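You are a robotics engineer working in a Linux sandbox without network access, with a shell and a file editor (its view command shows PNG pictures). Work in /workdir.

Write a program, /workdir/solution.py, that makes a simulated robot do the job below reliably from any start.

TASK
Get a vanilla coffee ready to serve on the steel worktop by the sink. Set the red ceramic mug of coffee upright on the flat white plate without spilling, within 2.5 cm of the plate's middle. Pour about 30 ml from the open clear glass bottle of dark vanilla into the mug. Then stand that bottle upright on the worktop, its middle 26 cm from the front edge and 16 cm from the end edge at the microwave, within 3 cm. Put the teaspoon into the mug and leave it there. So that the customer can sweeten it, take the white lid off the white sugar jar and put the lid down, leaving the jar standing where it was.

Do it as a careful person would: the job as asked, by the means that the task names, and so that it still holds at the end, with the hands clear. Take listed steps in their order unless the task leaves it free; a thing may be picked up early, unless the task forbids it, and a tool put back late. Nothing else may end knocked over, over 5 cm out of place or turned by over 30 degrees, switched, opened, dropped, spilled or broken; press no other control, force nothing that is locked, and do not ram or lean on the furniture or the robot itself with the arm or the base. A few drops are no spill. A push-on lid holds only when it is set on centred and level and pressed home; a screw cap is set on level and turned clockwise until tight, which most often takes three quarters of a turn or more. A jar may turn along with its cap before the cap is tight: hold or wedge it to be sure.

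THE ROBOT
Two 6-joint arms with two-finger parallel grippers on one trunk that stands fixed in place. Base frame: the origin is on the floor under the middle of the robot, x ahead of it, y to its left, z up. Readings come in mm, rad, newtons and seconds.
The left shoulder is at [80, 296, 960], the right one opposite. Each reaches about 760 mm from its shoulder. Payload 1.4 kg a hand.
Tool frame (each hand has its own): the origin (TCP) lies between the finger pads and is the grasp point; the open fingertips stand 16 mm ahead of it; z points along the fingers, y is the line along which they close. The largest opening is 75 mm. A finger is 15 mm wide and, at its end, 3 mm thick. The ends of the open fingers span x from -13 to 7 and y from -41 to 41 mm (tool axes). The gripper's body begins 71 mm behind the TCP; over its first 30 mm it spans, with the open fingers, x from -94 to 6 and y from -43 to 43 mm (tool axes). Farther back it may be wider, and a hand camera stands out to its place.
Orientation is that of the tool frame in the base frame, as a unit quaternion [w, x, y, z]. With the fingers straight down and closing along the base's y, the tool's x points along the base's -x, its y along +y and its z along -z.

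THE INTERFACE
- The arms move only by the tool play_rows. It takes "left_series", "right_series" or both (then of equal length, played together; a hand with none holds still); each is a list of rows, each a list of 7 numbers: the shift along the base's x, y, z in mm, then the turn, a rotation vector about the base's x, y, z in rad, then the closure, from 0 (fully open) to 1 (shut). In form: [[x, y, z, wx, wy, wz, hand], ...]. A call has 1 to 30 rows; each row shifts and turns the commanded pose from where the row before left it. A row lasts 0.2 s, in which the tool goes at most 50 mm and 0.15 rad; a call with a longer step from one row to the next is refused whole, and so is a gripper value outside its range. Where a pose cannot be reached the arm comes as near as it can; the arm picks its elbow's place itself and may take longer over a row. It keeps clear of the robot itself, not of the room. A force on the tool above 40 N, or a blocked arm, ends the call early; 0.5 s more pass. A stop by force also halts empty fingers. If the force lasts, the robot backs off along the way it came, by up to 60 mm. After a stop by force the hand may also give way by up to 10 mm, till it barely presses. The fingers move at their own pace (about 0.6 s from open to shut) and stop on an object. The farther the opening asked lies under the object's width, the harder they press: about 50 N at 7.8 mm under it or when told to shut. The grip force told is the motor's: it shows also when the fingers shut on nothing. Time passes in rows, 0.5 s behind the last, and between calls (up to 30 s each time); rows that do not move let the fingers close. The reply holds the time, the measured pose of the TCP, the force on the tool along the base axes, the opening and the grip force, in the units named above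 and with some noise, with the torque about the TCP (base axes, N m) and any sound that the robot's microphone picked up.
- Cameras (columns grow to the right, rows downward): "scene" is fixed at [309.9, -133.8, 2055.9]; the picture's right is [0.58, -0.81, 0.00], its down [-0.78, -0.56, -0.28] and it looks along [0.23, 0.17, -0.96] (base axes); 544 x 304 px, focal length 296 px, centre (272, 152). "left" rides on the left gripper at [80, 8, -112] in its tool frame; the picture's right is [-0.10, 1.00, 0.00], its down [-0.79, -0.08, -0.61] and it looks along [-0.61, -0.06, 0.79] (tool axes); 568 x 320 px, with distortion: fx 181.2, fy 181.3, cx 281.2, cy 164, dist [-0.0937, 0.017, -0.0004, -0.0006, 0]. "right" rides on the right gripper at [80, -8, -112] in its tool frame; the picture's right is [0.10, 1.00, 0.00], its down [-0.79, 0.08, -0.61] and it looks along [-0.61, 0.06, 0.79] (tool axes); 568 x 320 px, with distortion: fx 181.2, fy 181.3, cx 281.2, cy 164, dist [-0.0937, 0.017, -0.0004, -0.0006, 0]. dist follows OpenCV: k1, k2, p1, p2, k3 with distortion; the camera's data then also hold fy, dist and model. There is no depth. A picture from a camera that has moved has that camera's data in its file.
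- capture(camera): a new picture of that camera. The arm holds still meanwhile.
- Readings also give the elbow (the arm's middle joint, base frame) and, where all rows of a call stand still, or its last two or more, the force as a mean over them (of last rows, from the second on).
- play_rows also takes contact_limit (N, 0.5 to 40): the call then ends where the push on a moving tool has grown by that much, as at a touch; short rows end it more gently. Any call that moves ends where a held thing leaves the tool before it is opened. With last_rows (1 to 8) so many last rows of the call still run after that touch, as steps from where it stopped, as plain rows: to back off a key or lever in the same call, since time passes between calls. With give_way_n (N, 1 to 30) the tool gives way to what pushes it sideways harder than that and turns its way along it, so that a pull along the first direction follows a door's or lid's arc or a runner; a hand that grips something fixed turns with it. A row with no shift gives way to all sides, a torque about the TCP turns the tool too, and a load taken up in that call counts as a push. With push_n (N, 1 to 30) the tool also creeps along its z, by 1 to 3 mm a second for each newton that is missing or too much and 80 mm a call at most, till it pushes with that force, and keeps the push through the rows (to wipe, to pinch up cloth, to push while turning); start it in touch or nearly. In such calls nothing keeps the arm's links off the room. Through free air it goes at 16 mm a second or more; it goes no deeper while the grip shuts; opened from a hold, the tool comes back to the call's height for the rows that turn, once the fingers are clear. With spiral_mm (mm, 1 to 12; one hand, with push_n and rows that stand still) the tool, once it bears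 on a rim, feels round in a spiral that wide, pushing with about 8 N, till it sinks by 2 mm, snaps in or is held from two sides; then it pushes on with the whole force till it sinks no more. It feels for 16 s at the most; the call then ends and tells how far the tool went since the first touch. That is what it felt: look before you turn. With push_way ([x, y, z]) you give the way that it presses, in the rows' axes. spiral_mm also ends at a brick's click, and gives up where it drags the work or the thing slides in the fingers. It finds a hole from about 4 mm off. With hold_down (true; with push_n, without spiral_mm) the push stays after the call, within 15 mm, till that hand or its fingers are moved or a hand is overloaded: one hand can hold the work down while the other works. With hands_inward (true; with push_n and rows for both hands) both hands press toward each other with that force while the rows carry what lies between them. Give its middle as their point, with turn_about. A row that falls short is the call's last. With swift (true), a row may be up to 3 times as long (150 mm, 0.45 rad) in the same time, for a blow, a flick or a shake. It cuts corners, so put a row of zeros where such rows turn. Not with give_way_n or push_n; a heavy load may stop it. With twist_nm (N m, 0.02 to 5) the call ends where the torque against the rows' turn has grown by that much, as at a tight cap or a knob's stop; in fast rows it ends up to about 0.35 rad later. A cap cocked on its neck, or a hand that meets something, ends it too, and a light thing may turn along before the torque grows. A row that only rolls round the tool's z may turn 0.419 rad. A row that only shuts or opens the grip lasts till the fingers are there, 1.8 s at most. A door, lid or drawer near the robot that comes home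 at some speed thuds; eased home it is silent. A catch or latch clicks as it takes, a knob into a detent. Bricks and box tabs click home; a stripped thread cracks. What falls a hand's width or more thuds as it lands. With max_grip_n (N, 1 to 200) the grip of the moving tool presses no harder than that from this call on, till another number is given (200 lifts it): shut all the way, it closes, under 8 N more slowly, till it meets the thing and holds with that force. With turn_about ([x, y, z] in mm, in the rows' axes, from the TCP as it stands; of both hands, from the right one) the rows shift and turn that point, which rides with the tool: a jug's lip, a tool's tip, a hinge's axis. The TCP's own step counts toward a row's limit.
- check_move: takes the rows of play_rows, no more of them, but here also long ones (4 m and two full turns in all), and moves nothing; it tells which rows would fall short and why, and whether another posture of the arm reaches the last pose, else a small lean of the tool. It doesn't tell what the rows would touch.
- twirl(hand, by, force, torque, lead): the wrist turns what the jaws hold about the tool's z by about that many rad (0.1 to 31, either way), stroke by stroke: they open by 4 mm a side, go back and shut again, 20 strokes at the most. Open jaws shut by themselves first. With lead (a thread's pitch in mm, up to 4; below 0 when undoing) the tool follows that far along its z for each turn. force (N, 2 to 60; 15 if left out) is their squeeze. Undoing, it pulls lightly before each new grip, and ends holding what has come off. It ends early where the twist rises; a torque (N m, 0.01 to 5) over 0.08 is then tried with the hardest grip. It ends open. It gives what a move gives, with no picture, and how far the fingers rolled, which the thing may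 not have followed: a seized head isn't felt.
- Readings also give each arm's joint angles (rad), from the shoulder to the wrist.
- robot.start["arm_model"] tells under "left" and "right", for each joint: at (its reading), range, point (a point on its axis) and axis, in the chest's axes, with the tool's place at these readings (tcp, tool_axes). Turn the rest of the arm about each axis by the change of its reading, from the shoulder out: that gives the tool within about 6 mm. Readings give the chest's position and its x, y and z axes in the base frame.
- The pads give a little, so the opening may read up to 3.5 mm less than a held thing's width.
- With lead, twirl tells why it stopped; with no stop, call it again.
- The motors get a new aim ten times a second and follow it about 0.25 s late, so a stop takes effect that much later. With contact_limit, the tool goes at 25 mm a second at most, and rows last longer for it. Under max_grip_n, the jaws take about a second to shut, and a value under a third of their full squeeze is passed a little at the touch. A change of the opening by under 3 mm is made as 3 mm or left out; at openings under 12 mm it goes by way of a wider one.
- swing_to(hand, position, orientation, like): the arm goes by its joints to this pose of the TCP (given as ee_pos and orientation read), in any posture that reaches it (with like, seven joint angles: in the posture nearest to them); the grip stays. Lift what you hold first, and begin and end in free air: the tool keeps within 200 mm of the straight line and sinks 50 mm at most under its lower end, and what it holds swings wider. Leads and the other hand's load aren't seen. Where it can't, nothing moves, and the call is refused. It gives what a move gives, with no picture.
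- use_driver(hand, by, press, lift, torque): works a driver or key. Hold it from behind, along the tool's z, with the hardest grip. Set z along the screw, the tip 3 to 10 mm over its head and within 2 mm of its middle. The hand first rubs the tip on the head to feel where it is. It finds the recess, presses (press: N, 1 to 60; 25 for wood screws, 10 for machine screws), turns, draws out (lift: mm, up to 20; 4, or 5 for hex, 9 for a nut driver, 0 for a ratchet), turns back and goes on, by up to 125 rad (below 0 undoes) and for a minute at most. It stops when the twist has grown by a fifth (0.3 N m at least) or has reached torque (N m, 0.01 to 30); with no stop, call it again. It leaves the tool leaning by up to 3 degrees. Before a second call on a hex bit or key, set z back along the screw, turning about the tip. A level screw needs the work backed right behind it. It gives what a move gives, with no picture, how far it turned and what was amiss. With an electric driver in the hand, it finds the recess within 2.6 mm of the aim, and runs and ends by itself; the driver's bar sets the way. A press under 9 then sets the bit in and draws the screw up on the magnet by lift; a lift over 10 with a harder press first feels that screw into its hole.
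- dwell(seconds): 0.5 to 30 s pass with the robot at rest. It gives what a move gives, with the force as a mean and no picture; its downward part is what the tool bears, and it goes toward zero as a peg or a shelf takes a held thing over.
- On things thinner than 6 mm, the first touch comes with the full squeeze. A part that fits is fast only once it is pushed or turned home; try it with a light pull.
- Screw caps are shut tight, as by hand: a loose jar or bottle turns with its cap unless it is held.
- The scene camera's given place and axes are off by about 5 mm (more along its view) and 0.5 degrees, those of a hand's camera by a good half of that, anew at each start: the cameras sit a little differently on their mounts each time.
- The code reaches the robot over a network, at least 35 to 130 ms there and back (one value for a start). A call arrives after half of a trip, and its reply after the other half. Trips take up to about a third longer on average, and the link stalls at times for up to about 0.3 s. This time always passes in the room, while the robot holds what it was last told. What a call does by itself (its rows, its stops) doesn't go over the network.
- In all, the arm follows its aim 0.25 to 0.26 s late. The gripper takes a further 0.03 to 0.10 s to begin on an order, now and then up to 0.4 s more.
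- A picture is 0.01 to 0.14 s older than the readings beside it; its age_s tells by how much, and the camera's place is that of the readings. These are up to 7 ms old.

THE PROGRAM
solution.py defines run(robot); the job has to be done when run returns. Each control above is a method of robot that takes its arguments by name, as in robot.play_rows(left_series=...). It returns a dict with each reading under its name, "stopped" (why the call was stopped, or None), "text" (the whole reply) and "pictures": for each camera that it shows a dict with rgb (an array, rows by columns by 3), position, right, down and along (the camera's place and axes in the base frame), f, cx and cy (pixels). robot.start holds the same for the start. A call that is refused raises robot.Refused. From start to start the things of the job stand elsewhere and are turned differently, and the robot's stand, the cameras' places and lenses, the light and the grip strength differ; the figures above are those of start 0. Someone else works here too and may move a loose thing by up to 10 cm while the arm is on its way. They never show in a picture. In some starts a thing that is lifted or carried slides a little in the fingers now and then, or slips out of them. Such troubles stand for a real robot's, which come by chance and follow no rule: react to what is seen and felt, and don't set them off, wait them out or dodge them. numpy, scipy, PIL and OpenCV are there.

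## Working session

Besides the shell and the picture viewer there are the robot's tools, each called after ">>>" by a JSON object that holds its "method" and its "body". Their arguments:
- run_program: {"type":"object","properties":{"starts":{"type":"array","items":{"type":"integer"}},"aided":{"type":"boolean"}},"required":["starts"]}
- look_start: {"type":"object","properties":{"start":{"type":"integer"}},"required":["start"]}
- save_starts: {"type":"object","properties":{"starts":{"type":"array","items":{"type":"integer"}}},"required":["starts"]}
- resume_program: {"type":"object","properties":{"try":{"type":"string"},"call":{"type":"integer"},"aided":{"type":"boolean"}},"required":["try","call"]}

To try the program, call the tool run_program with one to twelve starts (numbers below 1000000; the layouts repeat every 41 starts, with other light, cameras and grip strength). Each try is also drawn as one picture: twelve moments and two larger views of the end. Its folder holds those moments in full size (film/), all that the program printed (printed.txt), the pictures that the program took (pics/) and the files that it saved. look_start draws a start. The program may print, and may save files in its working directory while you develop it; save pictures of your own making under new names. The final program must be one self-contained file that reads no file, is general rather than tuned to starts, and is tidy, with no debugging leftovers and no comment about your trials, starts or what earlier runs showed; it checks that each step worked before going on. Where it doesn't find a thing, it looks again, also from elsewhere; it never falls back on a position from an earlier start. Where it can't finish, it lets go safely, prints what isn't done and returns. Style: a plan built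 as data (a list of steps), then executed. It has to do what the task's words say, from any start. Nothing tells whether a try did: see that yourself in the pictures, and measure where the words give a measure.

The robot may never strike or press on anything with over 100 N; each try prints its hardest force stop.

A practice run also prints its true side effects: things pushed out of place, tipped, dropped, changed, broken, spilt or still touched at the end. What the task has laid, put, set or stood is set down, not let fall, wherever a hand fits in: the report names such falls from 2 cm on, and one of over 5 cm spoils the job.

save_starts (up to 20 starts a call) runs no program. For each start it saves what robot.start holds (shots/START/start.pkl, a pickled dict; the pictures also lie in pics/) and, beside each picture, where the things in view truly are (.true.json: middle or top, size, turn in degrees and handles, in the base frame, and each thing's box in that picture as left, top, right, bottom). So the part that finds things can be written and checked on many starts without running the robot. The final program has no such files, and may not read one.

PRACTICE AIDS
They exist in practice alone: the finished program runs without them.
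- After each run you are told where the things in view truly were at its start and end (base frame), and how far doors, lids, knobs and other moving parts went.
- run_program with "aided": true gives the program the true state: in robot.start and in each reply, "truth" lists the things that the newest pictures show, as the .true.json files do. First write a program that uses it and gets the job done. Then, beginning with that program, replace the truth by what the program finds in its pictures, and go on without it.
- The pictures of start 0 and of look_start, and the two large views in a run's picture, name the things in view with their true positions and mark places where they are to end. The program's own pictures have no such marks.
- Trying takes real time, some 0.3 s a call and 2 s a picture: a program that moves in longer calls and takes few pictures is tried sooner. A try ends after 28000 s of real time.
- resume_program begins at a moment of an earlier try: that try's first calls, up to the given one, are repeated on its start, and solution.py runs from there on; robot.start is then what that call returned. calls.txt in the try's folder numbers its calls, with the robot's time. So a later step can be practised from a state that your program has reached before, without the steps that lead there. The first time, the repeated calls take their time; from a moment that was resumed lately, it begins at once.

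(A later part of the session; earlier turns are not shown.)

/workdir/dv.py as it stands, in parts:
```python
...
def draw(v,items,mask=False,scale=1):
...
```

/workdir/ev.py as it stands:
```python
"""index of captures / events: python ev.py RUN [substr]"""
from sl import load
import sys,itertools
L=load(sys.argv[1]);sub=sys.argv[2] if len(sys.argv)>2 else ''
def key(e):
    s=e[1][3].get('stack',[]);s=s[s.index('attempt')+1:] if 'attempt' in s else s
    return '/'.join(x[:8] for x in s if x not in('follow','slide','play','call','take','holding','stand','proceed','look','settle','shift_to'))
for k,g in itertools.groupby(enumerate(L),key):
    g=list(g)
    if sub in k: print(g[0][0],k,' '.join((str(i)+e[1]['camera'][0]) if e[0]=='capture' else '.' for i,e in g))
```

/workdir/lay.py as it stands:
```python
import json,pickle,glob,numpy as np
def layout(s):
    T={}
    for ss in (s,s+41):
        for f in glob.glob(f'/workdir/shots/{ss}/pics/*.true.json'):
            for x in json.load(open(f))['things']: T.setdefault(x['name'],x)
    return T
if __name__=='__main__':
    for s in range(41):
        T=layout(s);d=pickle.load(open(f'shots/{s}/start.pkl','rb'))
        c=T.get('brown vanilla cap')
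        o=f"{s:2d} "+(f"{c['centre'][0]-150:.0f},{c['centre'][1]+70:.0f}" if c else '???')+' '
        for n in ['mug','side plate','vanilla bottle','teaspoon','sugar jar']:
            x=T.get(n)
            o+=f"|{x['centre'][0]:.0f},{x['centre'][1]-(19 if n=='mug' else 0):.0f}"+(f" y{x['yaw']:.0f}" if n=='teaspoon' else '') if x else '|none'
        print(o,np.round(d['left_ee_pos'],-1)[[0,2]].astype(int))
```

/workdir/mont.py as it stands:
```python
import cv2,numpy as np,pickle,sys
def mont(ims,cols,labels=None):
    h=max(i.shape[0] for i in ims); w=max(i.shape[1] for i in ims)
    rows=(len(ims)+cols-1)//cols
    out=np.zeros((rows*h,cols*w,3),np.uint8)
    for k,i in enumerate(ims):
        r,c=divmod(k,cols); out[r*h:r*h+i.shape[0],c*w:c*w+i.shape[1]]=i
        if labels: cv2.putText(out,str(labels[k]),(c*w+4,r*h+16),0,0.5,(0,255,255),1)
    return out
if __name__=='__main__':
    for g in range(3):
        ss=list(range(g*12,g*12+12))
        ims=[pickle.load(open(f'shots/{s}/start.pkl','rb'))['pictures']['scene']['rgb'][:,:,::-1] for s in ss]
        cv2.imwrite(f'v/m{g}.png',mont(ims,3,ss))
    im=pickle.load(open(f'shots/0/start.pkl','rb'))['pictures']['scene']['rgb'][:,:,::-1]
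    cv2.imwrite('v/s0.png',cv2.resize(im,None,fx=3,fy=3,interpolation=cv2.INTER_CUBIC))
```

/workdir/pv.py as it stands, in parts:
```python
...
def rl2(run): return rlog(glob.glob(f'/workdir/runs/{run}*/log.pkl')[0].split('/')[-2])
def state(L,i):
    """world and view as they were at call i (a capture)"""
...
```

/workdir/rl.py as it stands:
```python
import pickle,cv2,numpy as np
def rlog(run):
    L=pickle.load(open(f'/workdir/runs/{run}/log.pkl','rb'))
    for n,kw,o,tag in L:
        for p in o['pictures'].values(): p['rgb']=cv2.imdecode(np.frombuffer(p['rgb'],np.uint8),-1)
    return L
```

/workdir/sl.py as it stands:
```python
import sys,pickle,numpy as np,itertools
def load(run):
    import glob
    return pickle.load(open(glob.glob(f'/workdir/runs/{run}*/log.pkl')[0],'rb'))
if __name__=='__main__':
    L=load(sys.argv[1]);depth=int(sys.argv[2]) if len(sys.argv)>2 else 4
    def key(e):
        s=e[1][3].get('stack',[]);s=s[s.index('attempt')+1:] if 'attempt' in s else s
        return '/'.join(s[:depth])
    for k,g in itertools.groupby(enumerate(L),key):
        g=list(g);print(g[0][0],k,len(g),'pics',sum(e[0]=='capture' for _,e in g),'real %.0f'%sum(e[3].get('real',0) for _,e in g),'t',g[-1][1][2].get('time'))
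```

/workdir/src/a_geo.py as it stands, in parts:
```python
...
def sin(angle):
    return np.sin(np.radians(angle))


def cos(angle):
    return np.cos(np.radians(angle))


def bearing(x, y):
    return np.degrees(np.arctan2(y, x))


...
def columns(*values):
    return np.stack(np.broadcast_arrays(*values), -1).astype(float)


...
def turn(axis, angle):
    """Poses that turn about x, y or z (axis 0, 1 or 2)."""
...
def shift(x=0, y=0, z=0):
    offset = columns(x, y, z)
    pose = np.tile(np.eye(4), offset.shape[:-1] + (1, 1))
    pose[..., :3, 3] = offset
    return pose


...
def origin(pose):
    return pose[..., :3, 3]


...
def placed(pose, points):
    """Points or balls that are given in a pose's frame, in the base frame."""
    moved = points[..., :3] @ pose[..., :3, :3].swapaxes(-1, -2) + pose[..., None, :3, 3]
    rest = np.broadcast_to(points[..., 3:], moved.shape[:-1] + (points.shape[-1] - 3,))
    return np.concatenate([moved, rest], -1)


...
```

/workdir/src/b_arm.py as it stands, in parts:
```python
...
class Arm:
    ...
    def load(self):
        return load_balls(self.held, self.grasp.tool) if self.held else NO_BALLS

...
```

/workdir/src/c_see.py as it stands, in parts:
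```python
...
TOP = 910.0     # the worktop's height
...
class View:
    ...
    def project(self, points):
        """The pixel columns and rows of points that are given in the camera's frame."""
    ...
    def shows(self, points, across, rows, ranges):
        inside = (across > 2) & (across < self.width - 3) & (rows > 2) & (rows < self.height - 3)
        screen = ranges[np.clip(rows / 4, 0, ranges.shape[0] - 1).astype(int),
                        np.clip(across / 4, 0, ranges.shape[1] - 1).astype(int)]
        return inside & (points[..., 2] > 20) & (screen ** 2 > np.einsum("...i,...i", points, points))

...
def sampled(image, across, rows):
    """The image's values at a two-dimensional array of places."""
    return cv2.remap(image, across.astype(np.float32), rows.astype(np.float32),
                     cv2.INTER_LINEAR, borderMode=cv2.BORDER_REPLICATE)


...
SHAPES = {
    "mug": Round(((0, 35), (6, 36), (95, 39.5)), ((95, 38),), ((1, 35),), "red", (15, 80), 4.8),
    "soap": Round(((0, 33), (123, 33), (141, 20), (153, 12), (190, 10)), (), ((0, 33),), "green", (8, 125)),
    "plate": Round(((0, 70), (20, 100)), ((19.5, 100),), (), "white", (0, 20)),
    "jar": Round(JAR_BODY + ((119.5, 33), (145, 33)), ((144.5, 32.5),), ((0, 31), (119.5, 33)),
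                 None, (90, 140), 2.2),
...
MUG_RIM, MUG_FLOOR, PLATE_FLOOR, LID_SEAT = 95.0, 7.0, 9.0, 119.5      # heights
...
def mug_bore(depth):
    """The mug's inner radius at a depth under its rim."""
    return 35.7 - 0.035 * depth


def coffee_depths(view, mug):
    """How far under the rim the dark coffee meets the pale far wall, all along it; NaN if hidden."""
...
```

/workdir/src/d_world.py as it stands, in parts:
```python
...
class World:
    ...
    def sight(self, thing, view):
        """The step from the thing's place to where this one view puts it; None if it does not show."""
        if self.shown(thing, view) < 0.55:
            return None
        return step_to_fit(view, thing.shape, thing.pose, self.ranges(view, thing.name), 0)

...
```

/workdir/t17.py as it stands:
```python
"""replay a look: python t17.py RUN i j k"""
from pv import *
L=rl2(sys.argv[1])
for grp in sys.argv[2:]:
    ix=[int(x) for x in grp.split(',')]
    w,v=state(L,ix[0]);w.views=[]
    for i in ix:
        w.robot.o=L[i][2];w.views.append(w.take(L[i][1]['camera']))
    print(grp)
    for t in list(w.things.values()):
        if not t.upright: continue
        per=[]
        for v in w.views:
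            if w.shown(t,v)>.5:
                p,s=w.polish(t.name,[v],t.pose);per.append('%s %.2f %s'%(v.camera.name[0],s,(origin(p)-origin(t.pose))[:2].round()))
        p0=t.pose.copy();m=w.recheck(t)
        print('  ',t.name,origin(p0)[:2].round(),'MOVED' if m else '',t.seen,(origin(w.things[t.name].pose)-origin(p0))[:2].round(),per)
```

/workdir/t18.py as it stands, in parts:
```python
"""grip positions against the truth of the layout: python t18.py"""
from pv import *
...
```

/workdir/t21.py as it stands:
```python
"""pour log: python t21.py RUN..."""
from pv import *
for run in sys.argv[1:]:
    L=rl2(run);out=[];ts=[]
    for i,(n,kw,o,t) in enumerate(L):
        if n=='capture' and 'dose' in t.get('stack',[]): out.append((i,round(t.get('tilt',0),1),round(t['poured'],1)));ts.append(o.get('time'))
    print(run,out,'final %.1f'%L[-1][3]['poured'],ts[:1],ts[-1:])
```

View /workdir/v/a.png

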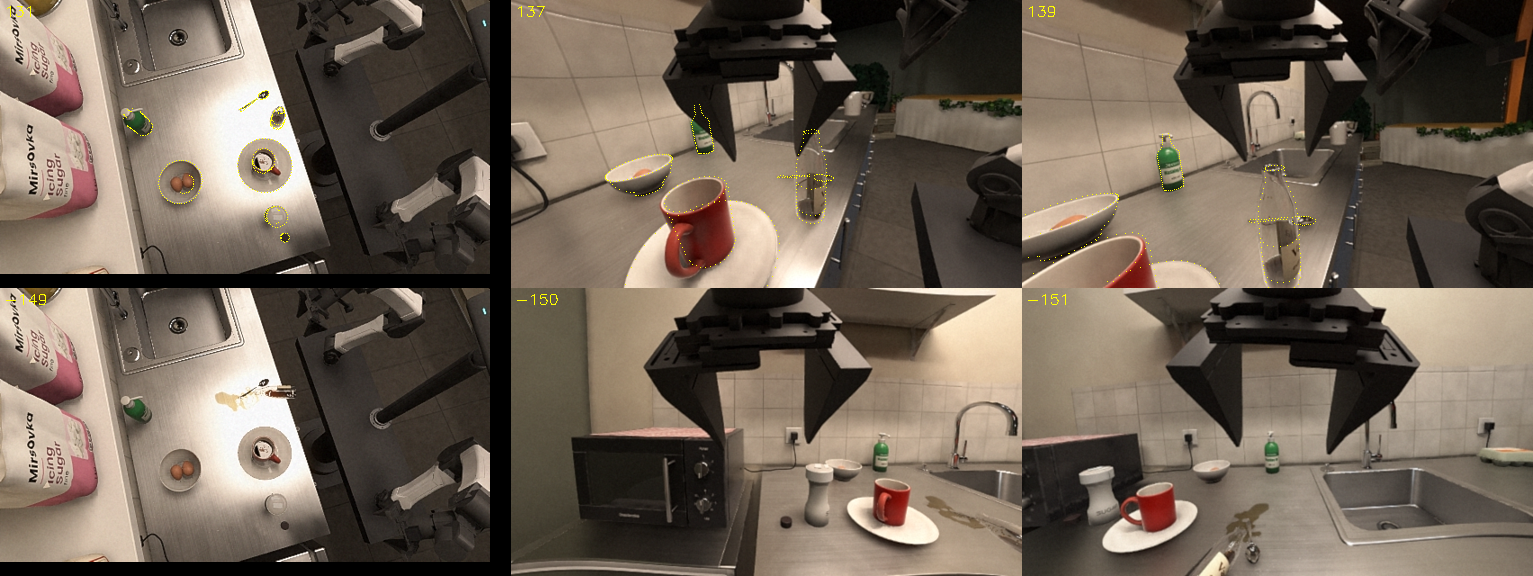

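```bash
cd /workdir && sed -i 's/round(t.get(.tilt.,0),1),round(t\[.poured.\],1)/round(float(t.get("tilt",0)),1),round(float(t["poured"]),1)/' t21.py && python t21.py 019_start132 019_start112 019_start124 019_start86 019_start111 019_start109 019_start116 019_start92 | sed 's/\[None\]//g; s/), (/ | /g'; for r in 132 109; do python ev.py 019_start$r pour | cut -c1-100 | grep -E "[0-9]r$" | grep -v -E "review|dose"; done
```

```text
019_start132 [(123, 0.0, 0.0 | 127, 63.0, 0.0 | 130, 66.0, -0.4 | 133, 69.0, -0.4 | 136, 72.0, -0.4 | 139, 75.0, -0.4 | 142, 78.0, -0.4 | 145, 81.0, 1.1 | 148, 84.0, 0.0 | 151, 87.0, 0.0 | 154, 90.0, -0.4 | 157, 93.0, 0.9 | 160, 95.2, 16.9)] final 30.2  
019_start112 [(96, 0.0, 0.0 | 100, 63.0, 0.0 | 103, 66.0, -0.7 | 106, 69.0, -0.7 | 109, 72.0, -1.1 | 112, 75.0, -1.2 | 115, 78.0, -1.1 | 118, 81.0, -2.5 | 121, 84.0, -1.8 | 124, 87.0, -1.8 | 127, 90.0, -2.8 | 130, 93.0, -2.9 | 133, 96.0, -1.1 | 136, 98.2, 18.6)] final 30.1  
019_start124 [(74, 0.0, 0.0 | 78, 63.0, 0.0 | 81, 66.0, -2.5 | 84, 69.0, -2.5 | 87, 72.0, -2.8 | 90, 75.0, -2.8 | 93, 78.0, -2.1 | 96, 81.0, -2.1 | 99, 84.0, -0.7 | 102, 87.0, -1.4 | 105, 90.0, -0.7 | 108, 93.0, 0.0 | 111, 95.2, 8.9 | 114, 97.2, 22.1)] final 31.9  
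019_start86 [(134, 0.0, 0.0 | 138, 63.0, 0.0 | 141, 66.0, -0.7 | 144, 69.0, -0.7 | 147, 72.0, -0.4 | 150, 75.0, -2.1 | 153, 78.0, -2.0 | 156, 81.0, -1.8 | 159, 84.0, -2.0 | 162, 87.0, -2.1 | 165, 90.0, -1.8 | 168, 92.2, 5.4 | 171, 94.3, 21.9)] final 29.1  
019_start111 [(158, 0.0, 0.0 | 162, 63.0, 0.0 | 165, 66.0, -0.7 | 168, 69.0, 0.0 | 171, 72.0, -0.7 | 174, 75.0, -1.4 | 177, 78.0, -1.1 | 180, 81.0, -2.5 | 183, 84.0, -2.8 | 186, 87.0, -3.2 | 189, 90.0, -1.4 | 192, 93.0, -0.7 | 195, 95.2, 19.3)] final 31.9  
019_start109 [(154, 0.0, 0.0 | 158, 63.0, 0.0 | 161, 66.0, -1.1 | 164, 69.0, -2.1 | 167, 72.0, -1.1 | 170, 75.0, -1.4 | 173, 78.0, -2.5 | 176, 81.0, -2.5 | 179, 84.0, -1.4 | 182, 87.0, -1.4 | 185, 90.0, -0.2 | 188, 93.0, 1.2 | 191, 95.2, 4.3 | 194, 97.5, 19.4)] final 34.3  
019_start116 [(78, 0.0, 0.0 | 82, 63.0, 0.0 | 85, 66.0, -0.4 | 88, 69.0, -0.4 | 91, 72.0, 0.4 | 94, 75.0, 0.4 | 97, 78.0, -1.1 | 100, 81.0, -0.7 | 103, 84.0, -0.7 | 106, 87.0, -1.4 | 109, 90.0, 0.7 | 112, 93.0, -1.1 | 115, 96.0, -0.7 | 118, 98.2, 19.8)] final 34.2  
019_start92 [(94, 0.0, 0.0 | 98, 63.0, 0.0 | 101, 66.0, 0.0 | 118, 0.0, 0.0 | 122, 63.0, 0.0 | 125, 66.0, -0.4 | 128, 69.0, -1.8 | 131, 72.0, -2.9 | 134, 75.0, -2.5 | 137, 78.0, -2.9 | 140, 81.0, -2.9 | 143, 84.0, -3.6 | 146, 87.0, -5.4 | 149, 90.0, -4.3 | 152, 93.0, -3.9 | 155, 95.2, 14.4 | 158, 96.1, 26.7)] final 34.0  
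76 pour/carry . 77s 78l 79r . 81s 82l 83r . 85s 86l 87r
87 pour/carry . 88s 89l 90r . 92s 93l 94r . 96s 97l 98r
99 pour/travel . 100l 101s 102r
110 pour/travel . 111l 112s 113r . 115l 116s 117r
125 pour/travel . 126l 127s 128r . 130l 131s 132r . 134l 135s 136r
```

```bash
cd /workdir && python t17.py 019_start132 85,86,87 100,101,102 | grep -E "^[0-9]|MOVED|mug"; python ev.py 019_start132 | awk '$1>56 && $1<122' | cut -c1-100; python ev.py 019_start109 | awk '$1>60 && $1<154' | cut -c1-100
```

```text
85,86,87
   mug [610. -89.]  True [0. 0.] ['s 0.48 [-3. -1.]', 'r 0.76 [-6. -3.]']
57 pour/set_down/let_go/relax .
58 pour/set_down/let_go/grip .
59 pour/set_down/let_go .
60 pour/review/park/travel .
61 pour/review 61s 62l 63r
64 pour/pick/close_on/travel . 65l 66s 67r . 69l . 71l
72 pour/pick/close_on . .
74 pour/pick/close_on/grip .
75 pour/pick/lift .
76 pour/carry . 77s 78l 79r . 81s 82l 83r . 85s 86l 87r
88 pour/travel . 89r 90s 91l
92 review/park/travel .
93 review 93s 94l 95r
96 pour/carry . 97s 98l 99r . 101s
102 pour/travel . 103r . 105r 106s 107l
108 review/park/travel .
109 review 109s 110l 111r
112 pour/carry . 113s
114 pour/travel . 115r 116s . 118r . 120r 121s 122l
61 pour/set_down/lower/touch_do . . .
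64 pour/set_down/let_go/relax .
65 pour/set_down/let_go/grip .
66 pour/set_down/let_go .
67 pour/review/park/travel .
68 pour/review 68s 69l 70r
71 pour/pick/close_on/travel . 72r 73s 74l . 76r 77s 78l . 80r 81s 82l
83 pour/pick/close_on . .
85 pour/pick/close_on/grip .
86 pour/pick/lift .
87 pour/carry . 88s 89l 90r . 92s 93l 94r . 96s 97l 98r
99 pour/travel . 100l 101s 102r
103 review/park/travel .
104 review 104s 105l 106r
107 pour/carry . 108s 109l
110 pour/travel . 111l 112s 113r . 115l 116s 117r
118 review/park/travel .
119 review 119s 120l 121r
122 pour/carry . 123s 124l
125 pour/travel . 126l 127s 128r . 130l 131s 132r . 134l 135s 136r
137 review/park/travel .
138 review 138s 139l 140r
141 pour/carry . 142s 143l
144 pour/travel . 145l 146s 147r . 149l 150s 151r . 153lTraceback (most recent call last):
  File "/workdir/t17.py", line 8, in <module>
    w.robot.o=L[i][2];w.views.append(w.take(L[i][1]['camera']))
                                            ~~~~~~~^^^^^^^^^^
KeyError: 'camera'
```

```bash
cd /workdir && (python t17.py 019_start132 89,90,91 93,94,95 105,106,107; python t17.py 019_start109 100,101,102 115,116,117 134,135,136 72,73,74 80,81,82 )| grep -E "^[0-9]|MOVED|mug|bottle"; python pv.py 019_start109 3 0.9 100 101 102 134 135 136 80 81 82
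```

```text
89,90,91
   bowl [831. -27.] MOVED True [-0.  9.] ['r 0.60 [ 3. 14.]', 's 0.70 [-4.  2.]']
   mug [610. -89.]  True [0. 0.] ['s 0.43 [-4. -1.]']
93,94,95
   mug [610. -89.]  True [0. 0.] ['s 0.47 [-4. -0.]', 'r 0.75 [-0. -2.]']
105,106,107
   bowl [830. -18.] MOVED True [-0. -8.] ['r 0.53 [  3. -10.]', 's 0.69 [-4. -7.]']
   mug [610. -89.]  True [0. 0.] ['r 1.14 [ 5. -7.]', 's 0.52 [-4.  1.]', 'l 0.85 [10. -9.]']
100,101,102
   plate [ 607. -189.] MOVED True [7. 9.] ['l 0.89 [ 7. 11.]', 's 0.71 [-1.  1.]']
   mug [ 617. -198.] MOVED True [9. 7.] ['l 1.06 [ 8. 15.]', 's 0.46 [-1.  2.]', 'r 0.94 [9. 7.]']
115,116,117
   soap [ 843. -350.] MOVED True [8. 2.] ['l 0.52 [5. 6.]', 's 0.61 [ 2. -0.]']
   mug [ 616. -192.]  True [0. 0.] ['s 0.47 [-1. -4.]']
134,135,136
   soap [ 851. -348.] MOVED True [ 9. -4.] ['l 0.45 [-8.  8.]', 's 0.61 [-6. -2.]']
   mug [ 616. -192.]  True [0. 0.] ['l 0.48 [5. 0.]', 's 0.46 [-1. -4.]']
72,73,74
   mug [ 617. -198.]  True [0. 0.] ['s 0.52 [-1.  3.]', 'l 0.77 [-7.  6.]']
   bottle [674.  36.]  True [ 7. -4.] ['l 0.46 [ 7. -4.]']
80,81,82
   mug [ 617. -198.]  True [0. 0.] ['s 0.51 [-0.  3.]']
   bottle [681.  32.] MOVED True [-11.   8.] ['r 0.41 [-7. 10.]', 's 0.28 [-12.   4.]', 'l 0.47 [2. 0.]']
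```

View /workdir/v/a.png

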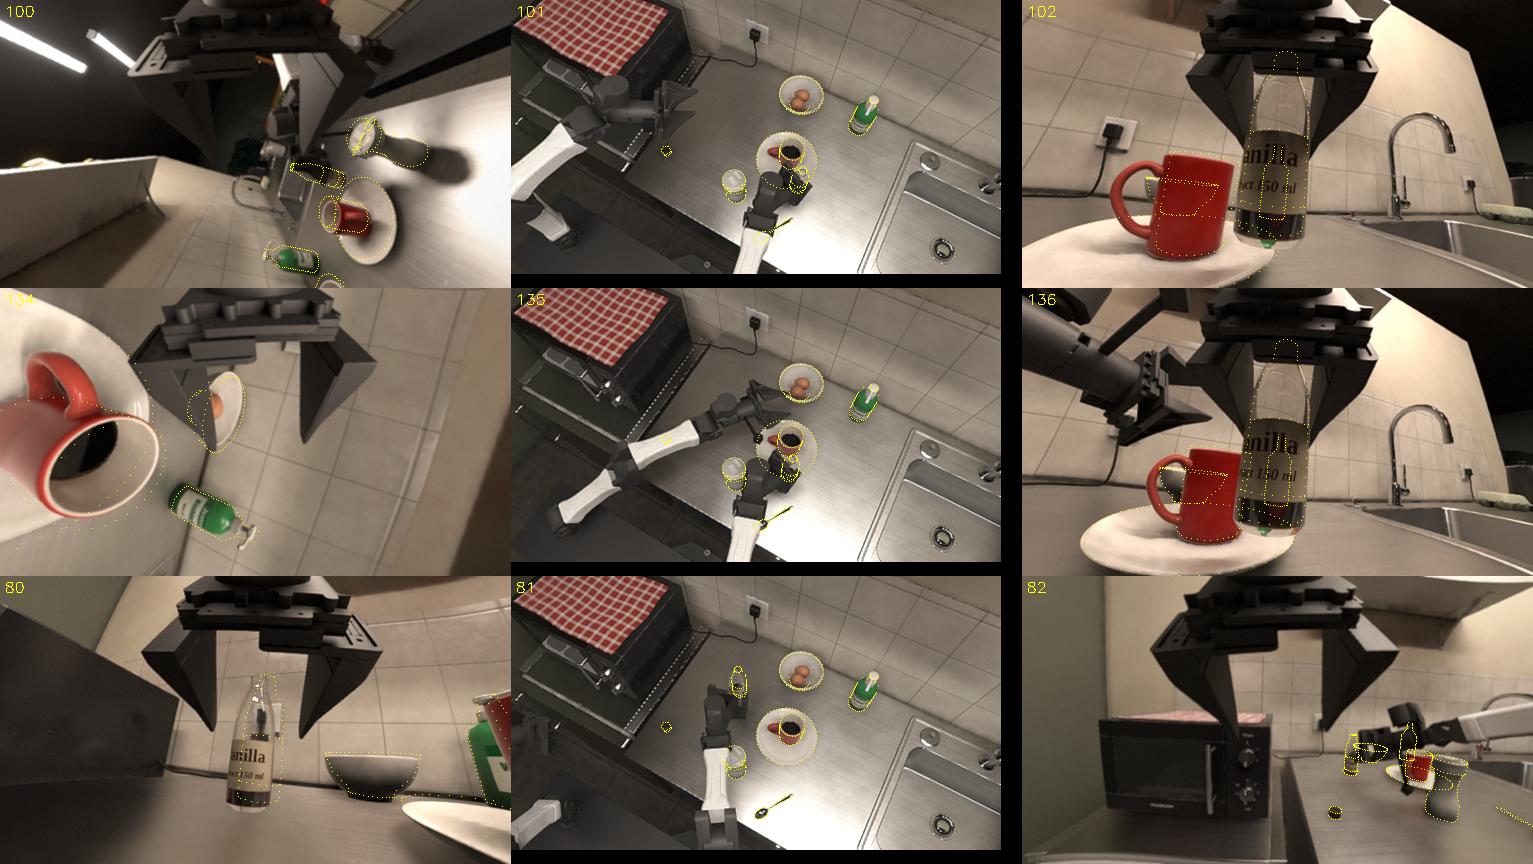

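```bash
cd /workdir && cat > t22.py <<'E'
from pv import *
L=rl2(sys.argv[1]);ims=[]
for i in map(int,sys.argv[2:]):
    w,v=state(L,i);m=L[i][3]['watched'];d=coffee_depths(v,m);print(i,(~np.isnan(d)).sum(),np.round(d[::5],1))
    im=np.ascontiguousarray(draw(v,[(SHAPES['mug'],m)],scale=1.3));eye=origin(inv(m)@v.pose);a=bearing(*-eye[:2])+np.linspace(-60,60,61)
    ok=~np.isnan(d);p=placed(inv(v.pose)@m,columns(mug_bore(d)*cos(a),mug_bore(d)*sin(a),MUG_RIM-d)[ok])
    for x,y in zip(*v.project(p)): cv2.circle(im,(int(x*1.3),int(y*1.3)),1,(0,255,0))
    ims.append(im)
cv2.imwrite('v/a.png',mont(ims,2,sys.argv[2:]))
E
python t22.py 019_start92 94 101 118 143 149 158
```

```text
94 38 [ nan  nan  nan  nan 54.5  nan 54.  57.4 56.2 55.5 56.3 55.6  nan]
101 1 [nan nan nan nan nan nan nan nan nan nan nan nan nan]
118 57 [ nan 54.1 54.2 54.3 54.3 54.2 54.6 54.7 57.4 54.9 55.4 56.9  nan]
143 56 [ nan 55.9 55.6 56.1 61.  56.7 56.9 55.3 55.6 55.4 56.  55.1  nan]
149 57 [ nan 56.  55.2 55.9 55.4 56.2 55.9 55.2 56.  55.8 58.4 54.9  nan]
158 61 [44.2 44.9 45.9 47.  45.2 45.  45.2 45.1 45.1 45.1 45.  45.2 45.2]
```

View /workdir/v/a.png

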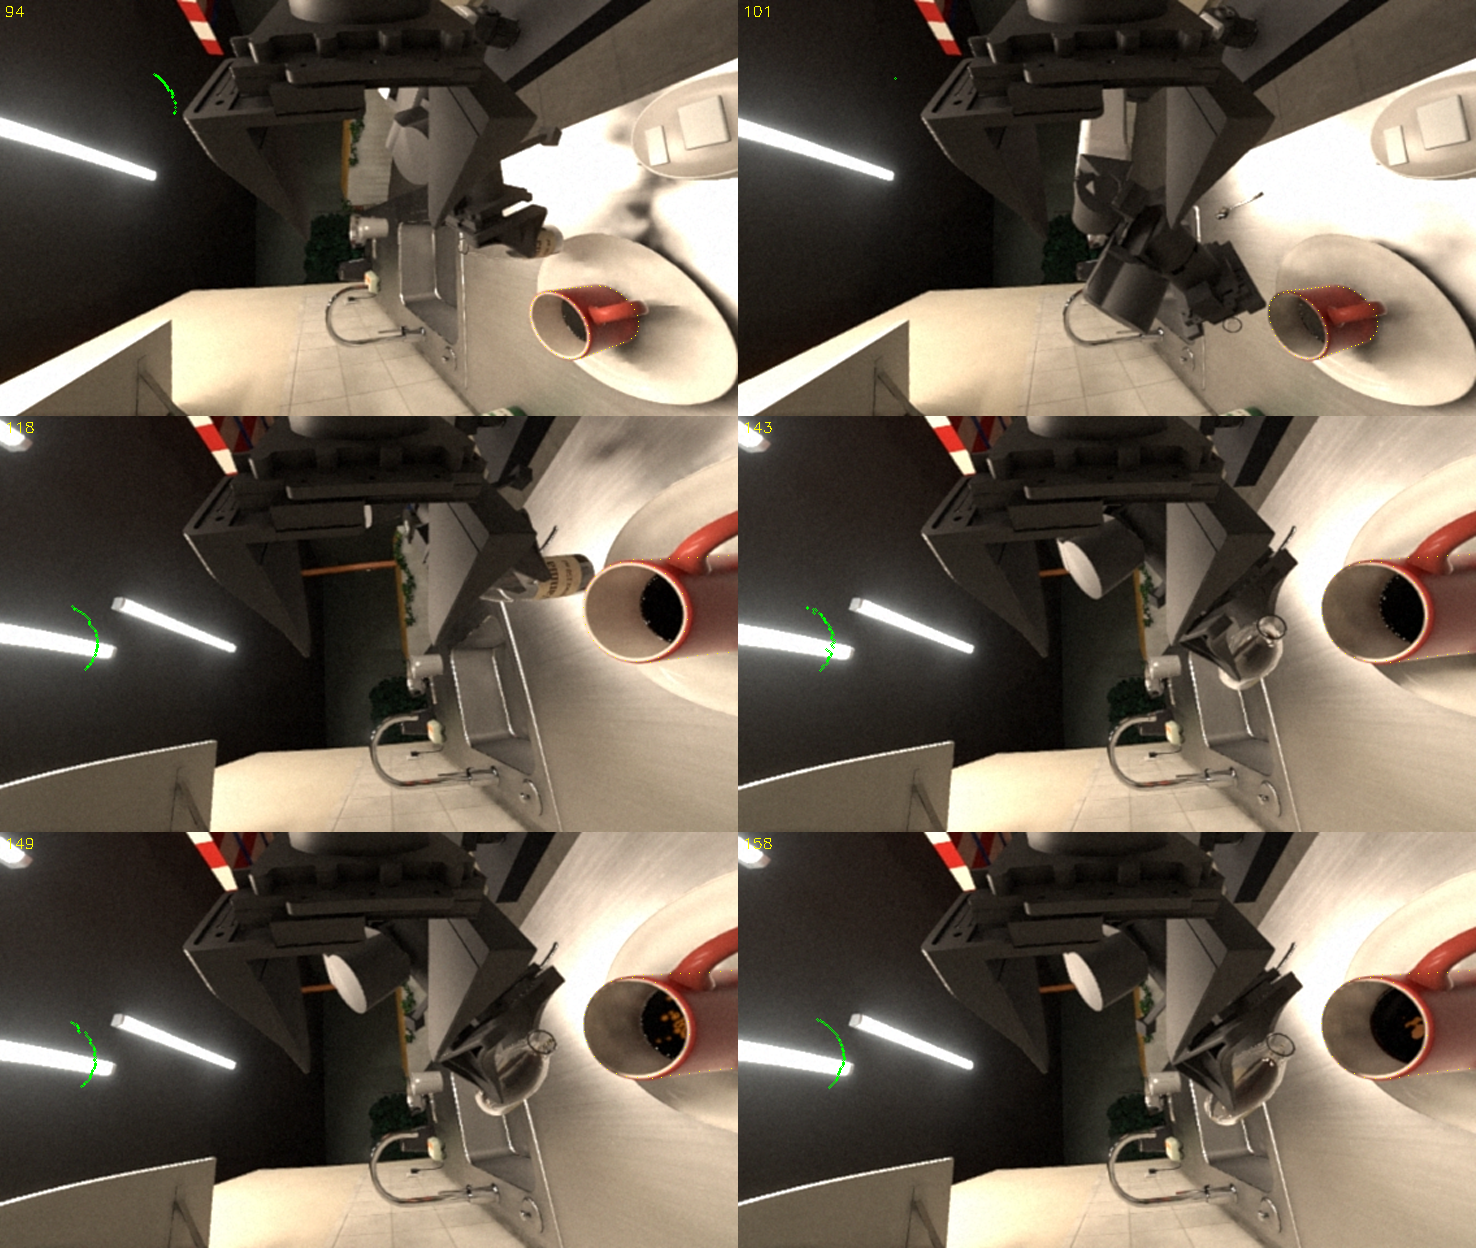

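```bash
cd /workdir && cat > t23.py <<'E'
"""cache unrolled walls of all pours"""
from pv import *
import pickle,os
C=pickle.load(open('walls.pkl','rb')) if os.path.exists('walls.pkl') else {}
for run in sys.argv[1:]:
    L=rl2(run);seqs=[]
    for i,(n,kw,o,t) in enumerate(L):
        if n=='capture' and 'dose' in t.get('stack',[]):
            w,view=state(L,i);mug=t['watched']
            eye = origin(inv(mug) @ view.pose)
            depth, angle = np.meshgrid(np.arange(12, 75, 0.1), bearing(*-eye[:2]) + np.linspace(-60, 60, 61))
            wall = columns(mug_bore(depth) * cos(angle), mug_bore(depth) * sin(angle), MUG_RIM - depth)
            at_rim = wall + (eye - wall) * (depth / (eye[2] - wall[..., 2]))[..., None]
            points = placed(inv(view.pose) @ mug, wall)
            pixels = view.project(points)
            shown = (norm(at_rim[..., :2], axis=-1) < mug_bore(0) - 2) & view.shows(points, *pixels, view.screened)
            if 'tilt' not in t: seqs.append([])
            seqs[-1].append((i,t.get('tilt',0),sampled(view.rgb,*pixels).astype(np.uint8),shown))
    for k,s in enumerate(seqs): C[run+'.%d'%k]=s
pickle.dump(C,open('walls.pkl','wb'))
rows=[]
for k,s in C.items():
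    pick=[s[0],s[1],s[max(-5,-len(s))],s[max(-4,-len(s))],s[-3],s[-2],s[-1]]
    rows.append(np.hstack([np.pad(np.where(sh[...,None],255*(im/255)**.6,(0,0,90))[:,100::2].transpose(1,0,2),((0,2),(0,2),(0,0))) for _,_,im,sh in pick]))
rows+= [rows[0]*0]*(-len(rows)%3)
cv2.imwrite('v/a.png',np.vstack([np.hstack([np.pad(r,((0,0),(0,14),(0,0)),constant_values=255) for r in rows[i:i+3]]) for i in range(0,len(rows),3)])[...,::-1].astype(np.uint8));print(list(C))
E
python t23.py 018_start83 018_start85 018_start90 019_start132 019_start112 019_start124 019_start86 019_start111 019_start109 019_start116 019_start92
```

```text
['018_start83.0', '018_start85.0', '018_start90.0', '019_start132.0', '019_start112.0', '019_start124.0', '019_start86.0', '019_start111.0', '019_start109.0', '019_start116.0', '019_start92.0', '019_start92.1']
```

View /workdir/v/a.png

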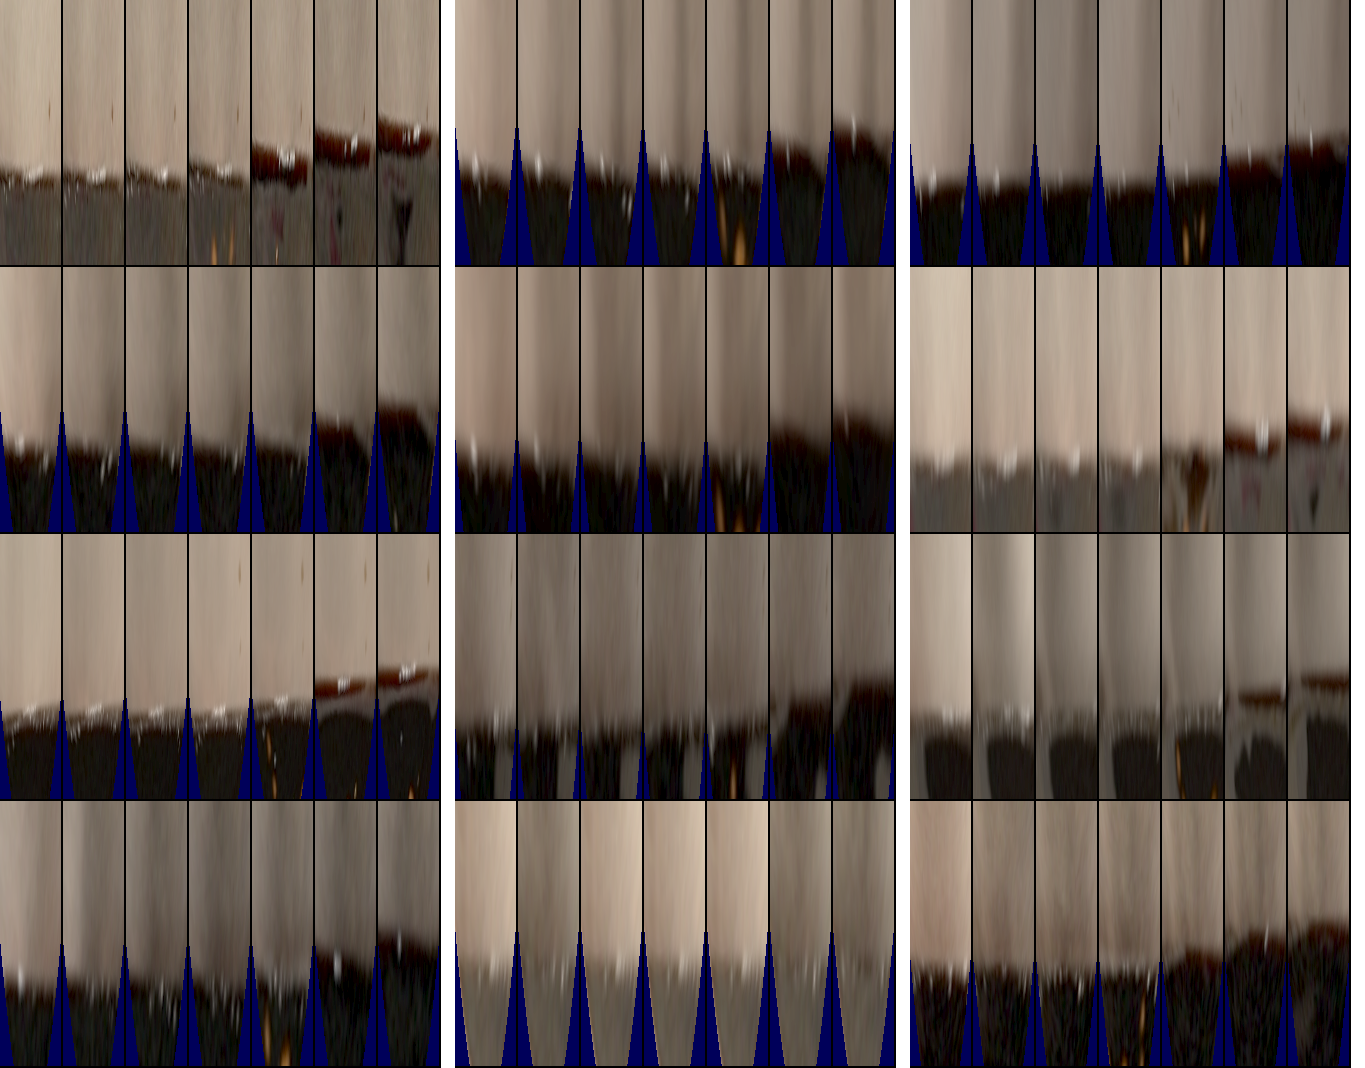

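```bash
cd /workdir && cat > t24.py <<'E'
"""bottle's level before / after: all hand views within 330 mm"""
from pv import *
rows=[]
for run in sys.argv[1:]:
    L=rl2(run);c={0:[],1:[]}
    for i,(n,kw,o,t) in enumerate(L):
        if n=='capture' and kw['camera']!='scene' and 'bottle' in t.get('things',{}) and t['things']['bottle'][1]:
            p=np.array(o['pictures'][kw['camera']]['position']);b=origin(t['things']['bottle'][0]);d=norm(p-b-[0,0,30])
            if d<420: c[int(t['poured']>10)].append((d+(p[2]-TOP),i))
    ims=[]
    for k in (0,1):
        got=0
        for d,i in sorted(c[k]):
            w,v=state(L,i);th=w.things['bottle'];st=w.sight(th,v)
            if st is None: continue
            P=shift(*st)@th.pose;eye=origin(inv(P)@v.pose);a=bearing(*eye[:2])
            u,h=np.meshgrid(np.arange(-32,32,.4),np.arange(80,-8,-.4));f=np.sqrt(np.maximum(23.5**2-u**2,0))
            pts=placed(inv(v.pose)@P@turn(2,a),columns(f,u,h))
            im=np.clip(255*(sampled(v.rgb,*v.project(pts))/255)**.6,0,255).astype(np.uint8).copy()
            for z in range(0,80,10): cv2.line(im,(0,int((80-z)/.4)),(14,int((80-z)/.4)),(0,255,0))
            cv2.putText(im,'%s %d %s'%(run[9:],i,'after %.0f'%L[-1][3]['poured'] if k else ''),(2,12),0,.4,(255,255,0));ims.append(im);got+=1
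            if got==2: break
        ims+=[np.zeros((220,160,3),np.uint8)]*(2-got)
    rows.append(np.hstack(ims))
rows+=[rows[0]*0]*(len(rows)%2)
cv2.imwrite('v/a.png',np.vstack([np.hstack(rows[i:i+2]) for i in range(0,len(rows),2)])[...,::-1])
E
python t24.py 018_start83 018_start85 018_start90 019_start132 019_start112 019_start124 019_start86 019_start111 019_start109 019_start116
```

```text
(no output)
```

View /workdir/v/a.png

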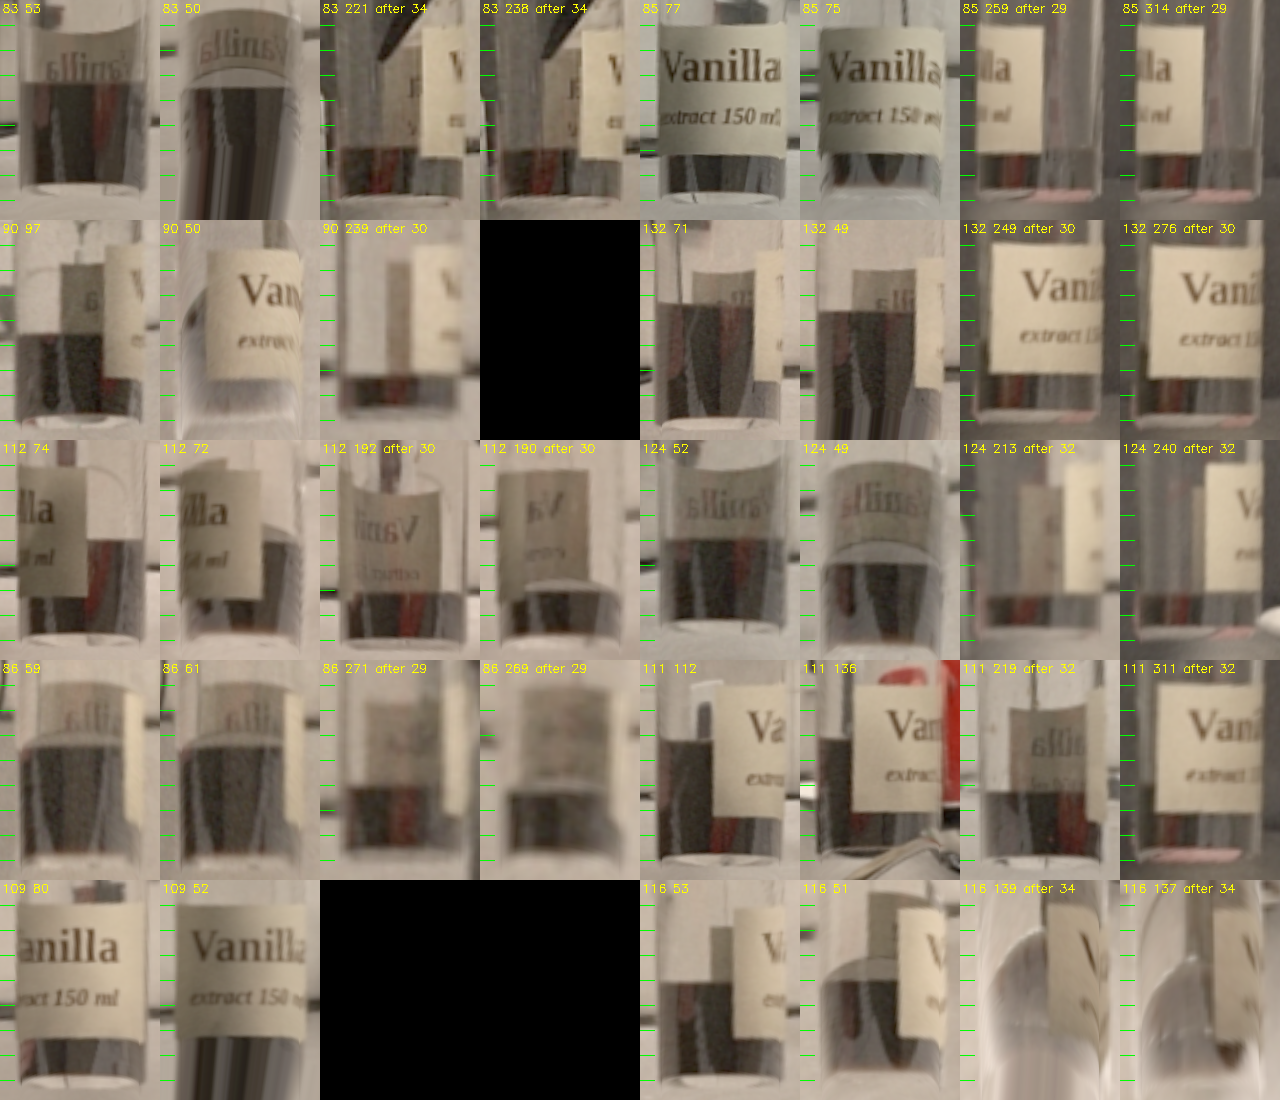

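```bash
cd /workdir && cat > t25.py <<'E'
from dv import *
import pickle
C=pickle.load(open('walls.pkl','rb'));depth=np.arange(12,75,.1)
def old(rgb,shown):
    light = ndimage.gaussian_filter(rgb.mean(2), (0.7, 3))
    mean = ndimage.uniform_filter1d(light, 40)
    above, below = np.roll(mean, 40, 1), np.roll(mean, -25, 1)
    edge = (light < 0.68 * above) & (below < 0.55 * above) & ndimage.minimum_filter1d(shown, 60) & (depth > 20)
    return np.where(edge.any(1), depth[edge.argmax(1)], np.nan)
def new(rgb,shown,thr=.85,sa=2,sd=7,med=9):
    light = ndimage.median_filter(rgb[...,:2].mean(2),(med,1))
    light = ndimage.gaussian_filter(light, (sa, sd))
    fall = -np.gradient(light,axis=1)
    above, below = np.roll(light, 35, 1), np.roll(light, -18, 1)
    edge = (fall==ndimage.maximum_filter1d(fall,21)) & (below < thr * above) & (light<.97*above) & ndimage.minimum_filter1d(shown, 50) & (depth > 20)
    return np.where(edge.any(1), depth[edge.argmax(1)], np.nan)
def gain(b,a):
    both=~np.isnan(a+b)
    return np.median((np.pi*mug_bore((a+b)/2)**2*(b-a))[both])/1000 if both.sum()>=8 else np.nan
for k,s in C.items():
    for f in (old,new):
        D=[f(im.astype(float),sh) for _,_,im,sh in s]
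        print(k[9:].ljust(6),f.__name__,'%.1f'%np.nanmedian(D[0]),' '.join('%5.1f'%gain(D[0],d) for d in D[1:]),' n',min((~np.isnan(d)).sum() for d in D))
E
python t25.py
```

```text
83.0   old 56.4  -1.8  -1.1  -1.1   0.0   0.0  -0.7   0.0  -0.7   0.4   3.9  14.0  26.7  34.0  n 61
83.0   new 56.7  -1.4  -0.7  -0.7   0.0   0.0  -0.7   0.0  -0.4   0.0   3.9  13.6  26.7  34.0  n 61
85.0   old 55.4   0.0  -0.4   0.4   0.0  -0.4  -0.4  -0.4   0.0  -0.4  -0.4   1.4  17.1  29.2  n 48
85.0   new 56.3   0.4   0.4   0.4   0.4   1.1   0.0  -0.2   0.7  -0.4   0.0   1.8  17.8  30.4  n 50
90.0   old 57.2  -0.4  -0.4  -0.4   0.4   0.4   0.0   0.0  -0.4   0.4  -0.4   4.1  19.0  30.6  n 50
90.0   new 57.9   0.0  -0.2  -0.4   0.4   0.4  -0.4   0.0  -0.7   0.2  -0.4   3.9  20.1  32.2  n 50
132.0  old 57.3  -0.4  -0.4  -0.4  -0.4  -0.4   1.1   0.0   0.0  -0.4   0.7  16.9  30.2  n 50
132.0  new 57.6   0.9   0.9   0.4   1.8   1.8   3.0   2.5   2.3   2.3   3.9  18.7  30.2  n 52
112.0  old 59.0  -0.7  -0.7  -0.7  -1.1  -1.1  -2.3  -1.8  -1.8  -2.8  -2.9  -1.1  18.6  30.1  n 54
112.0  new 59.7  -0.7  -0.4  -0.4  -1.1  -1.1  -2.3  -2.5  -1.4  -1.4  -0.7   1.4  18.3  29.3  n 55
124.0  old 59.9  -2.5  -2.5  -2.8  -2.5  -2.1  -2.1  -0.7  -1.2  -0.7   0.0   8.9  22.1  31.9  n 58
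124.0  new 60.4  -2.1  -1.8  -2.1  -1.8  -1.1  -1.1   0.0   0.7   0.4   1.4   8.9  20.7  30.8  n 61
86.0   old 57.4  -0.7  -0.7  -0.4  -2.1  -2.0  -1.8  -1.8  -2.1  -1.8   5.4  21.9  29.1  n 54
86.0   new 57.5  -0.4  -0.7  -0.4  -2.1  -1.8  -1.4  -1.8  -1.4  -1.4   5.9  20.8  28.0  n 55
111.0  old 59.2  -0.7   0.0  -0.7  -1.4  -1.1  -2.3  -2.8  -3.2  -1.4  -0.7  19.3  32.0  n 57
111.0  new 60.2   3.5   2.5  -0.7   3.5   0.4   2.5   1.4   1.8   4.6   6.4  22.8  35.5  n 59
109.0  old 58.0  -1.1  -2.1  -0.7  -1.4  -2.5  -2.5  -1.2  -1.4   0.0   1.4   4.3  19.4  34.3  n 48
109.0  new 58.2   2.1   2.1   3.9   3.6  25.1   8.2   5.7   6.0   5.0   6.0   7.1  20.0  30.5  n 61
116.0  old 57.7  -0.4  -0.4   0.4   0.0  -1.1  -1.1  -0.7  -1.4   0.7  -1.1  -0.7  19.8  34.0  n 51
116.0  new 58.4   0.0   0.4   1.1   0.9   0.4   1.2   1.8   4.8   2.7  43.1  27.6  28.7  33.8  n 52
92.0   old 55.2   0.2   nan  n 1
92.0   new 53.8  -0.4   8.3  n 41
92.1   old 54.6   0.0  -1.8  -2.9  -2.5  -2.9  -2.5  -3.6  -5.4  -4.3  -3.9  14.4  26.7  34.0  n 56
92.1   new 55.3   2.9  11.9  37.7  23.8  30.0  16.4   8.6  24.7  29.4  17.2  18.3  28.5  36.9  n 58
```

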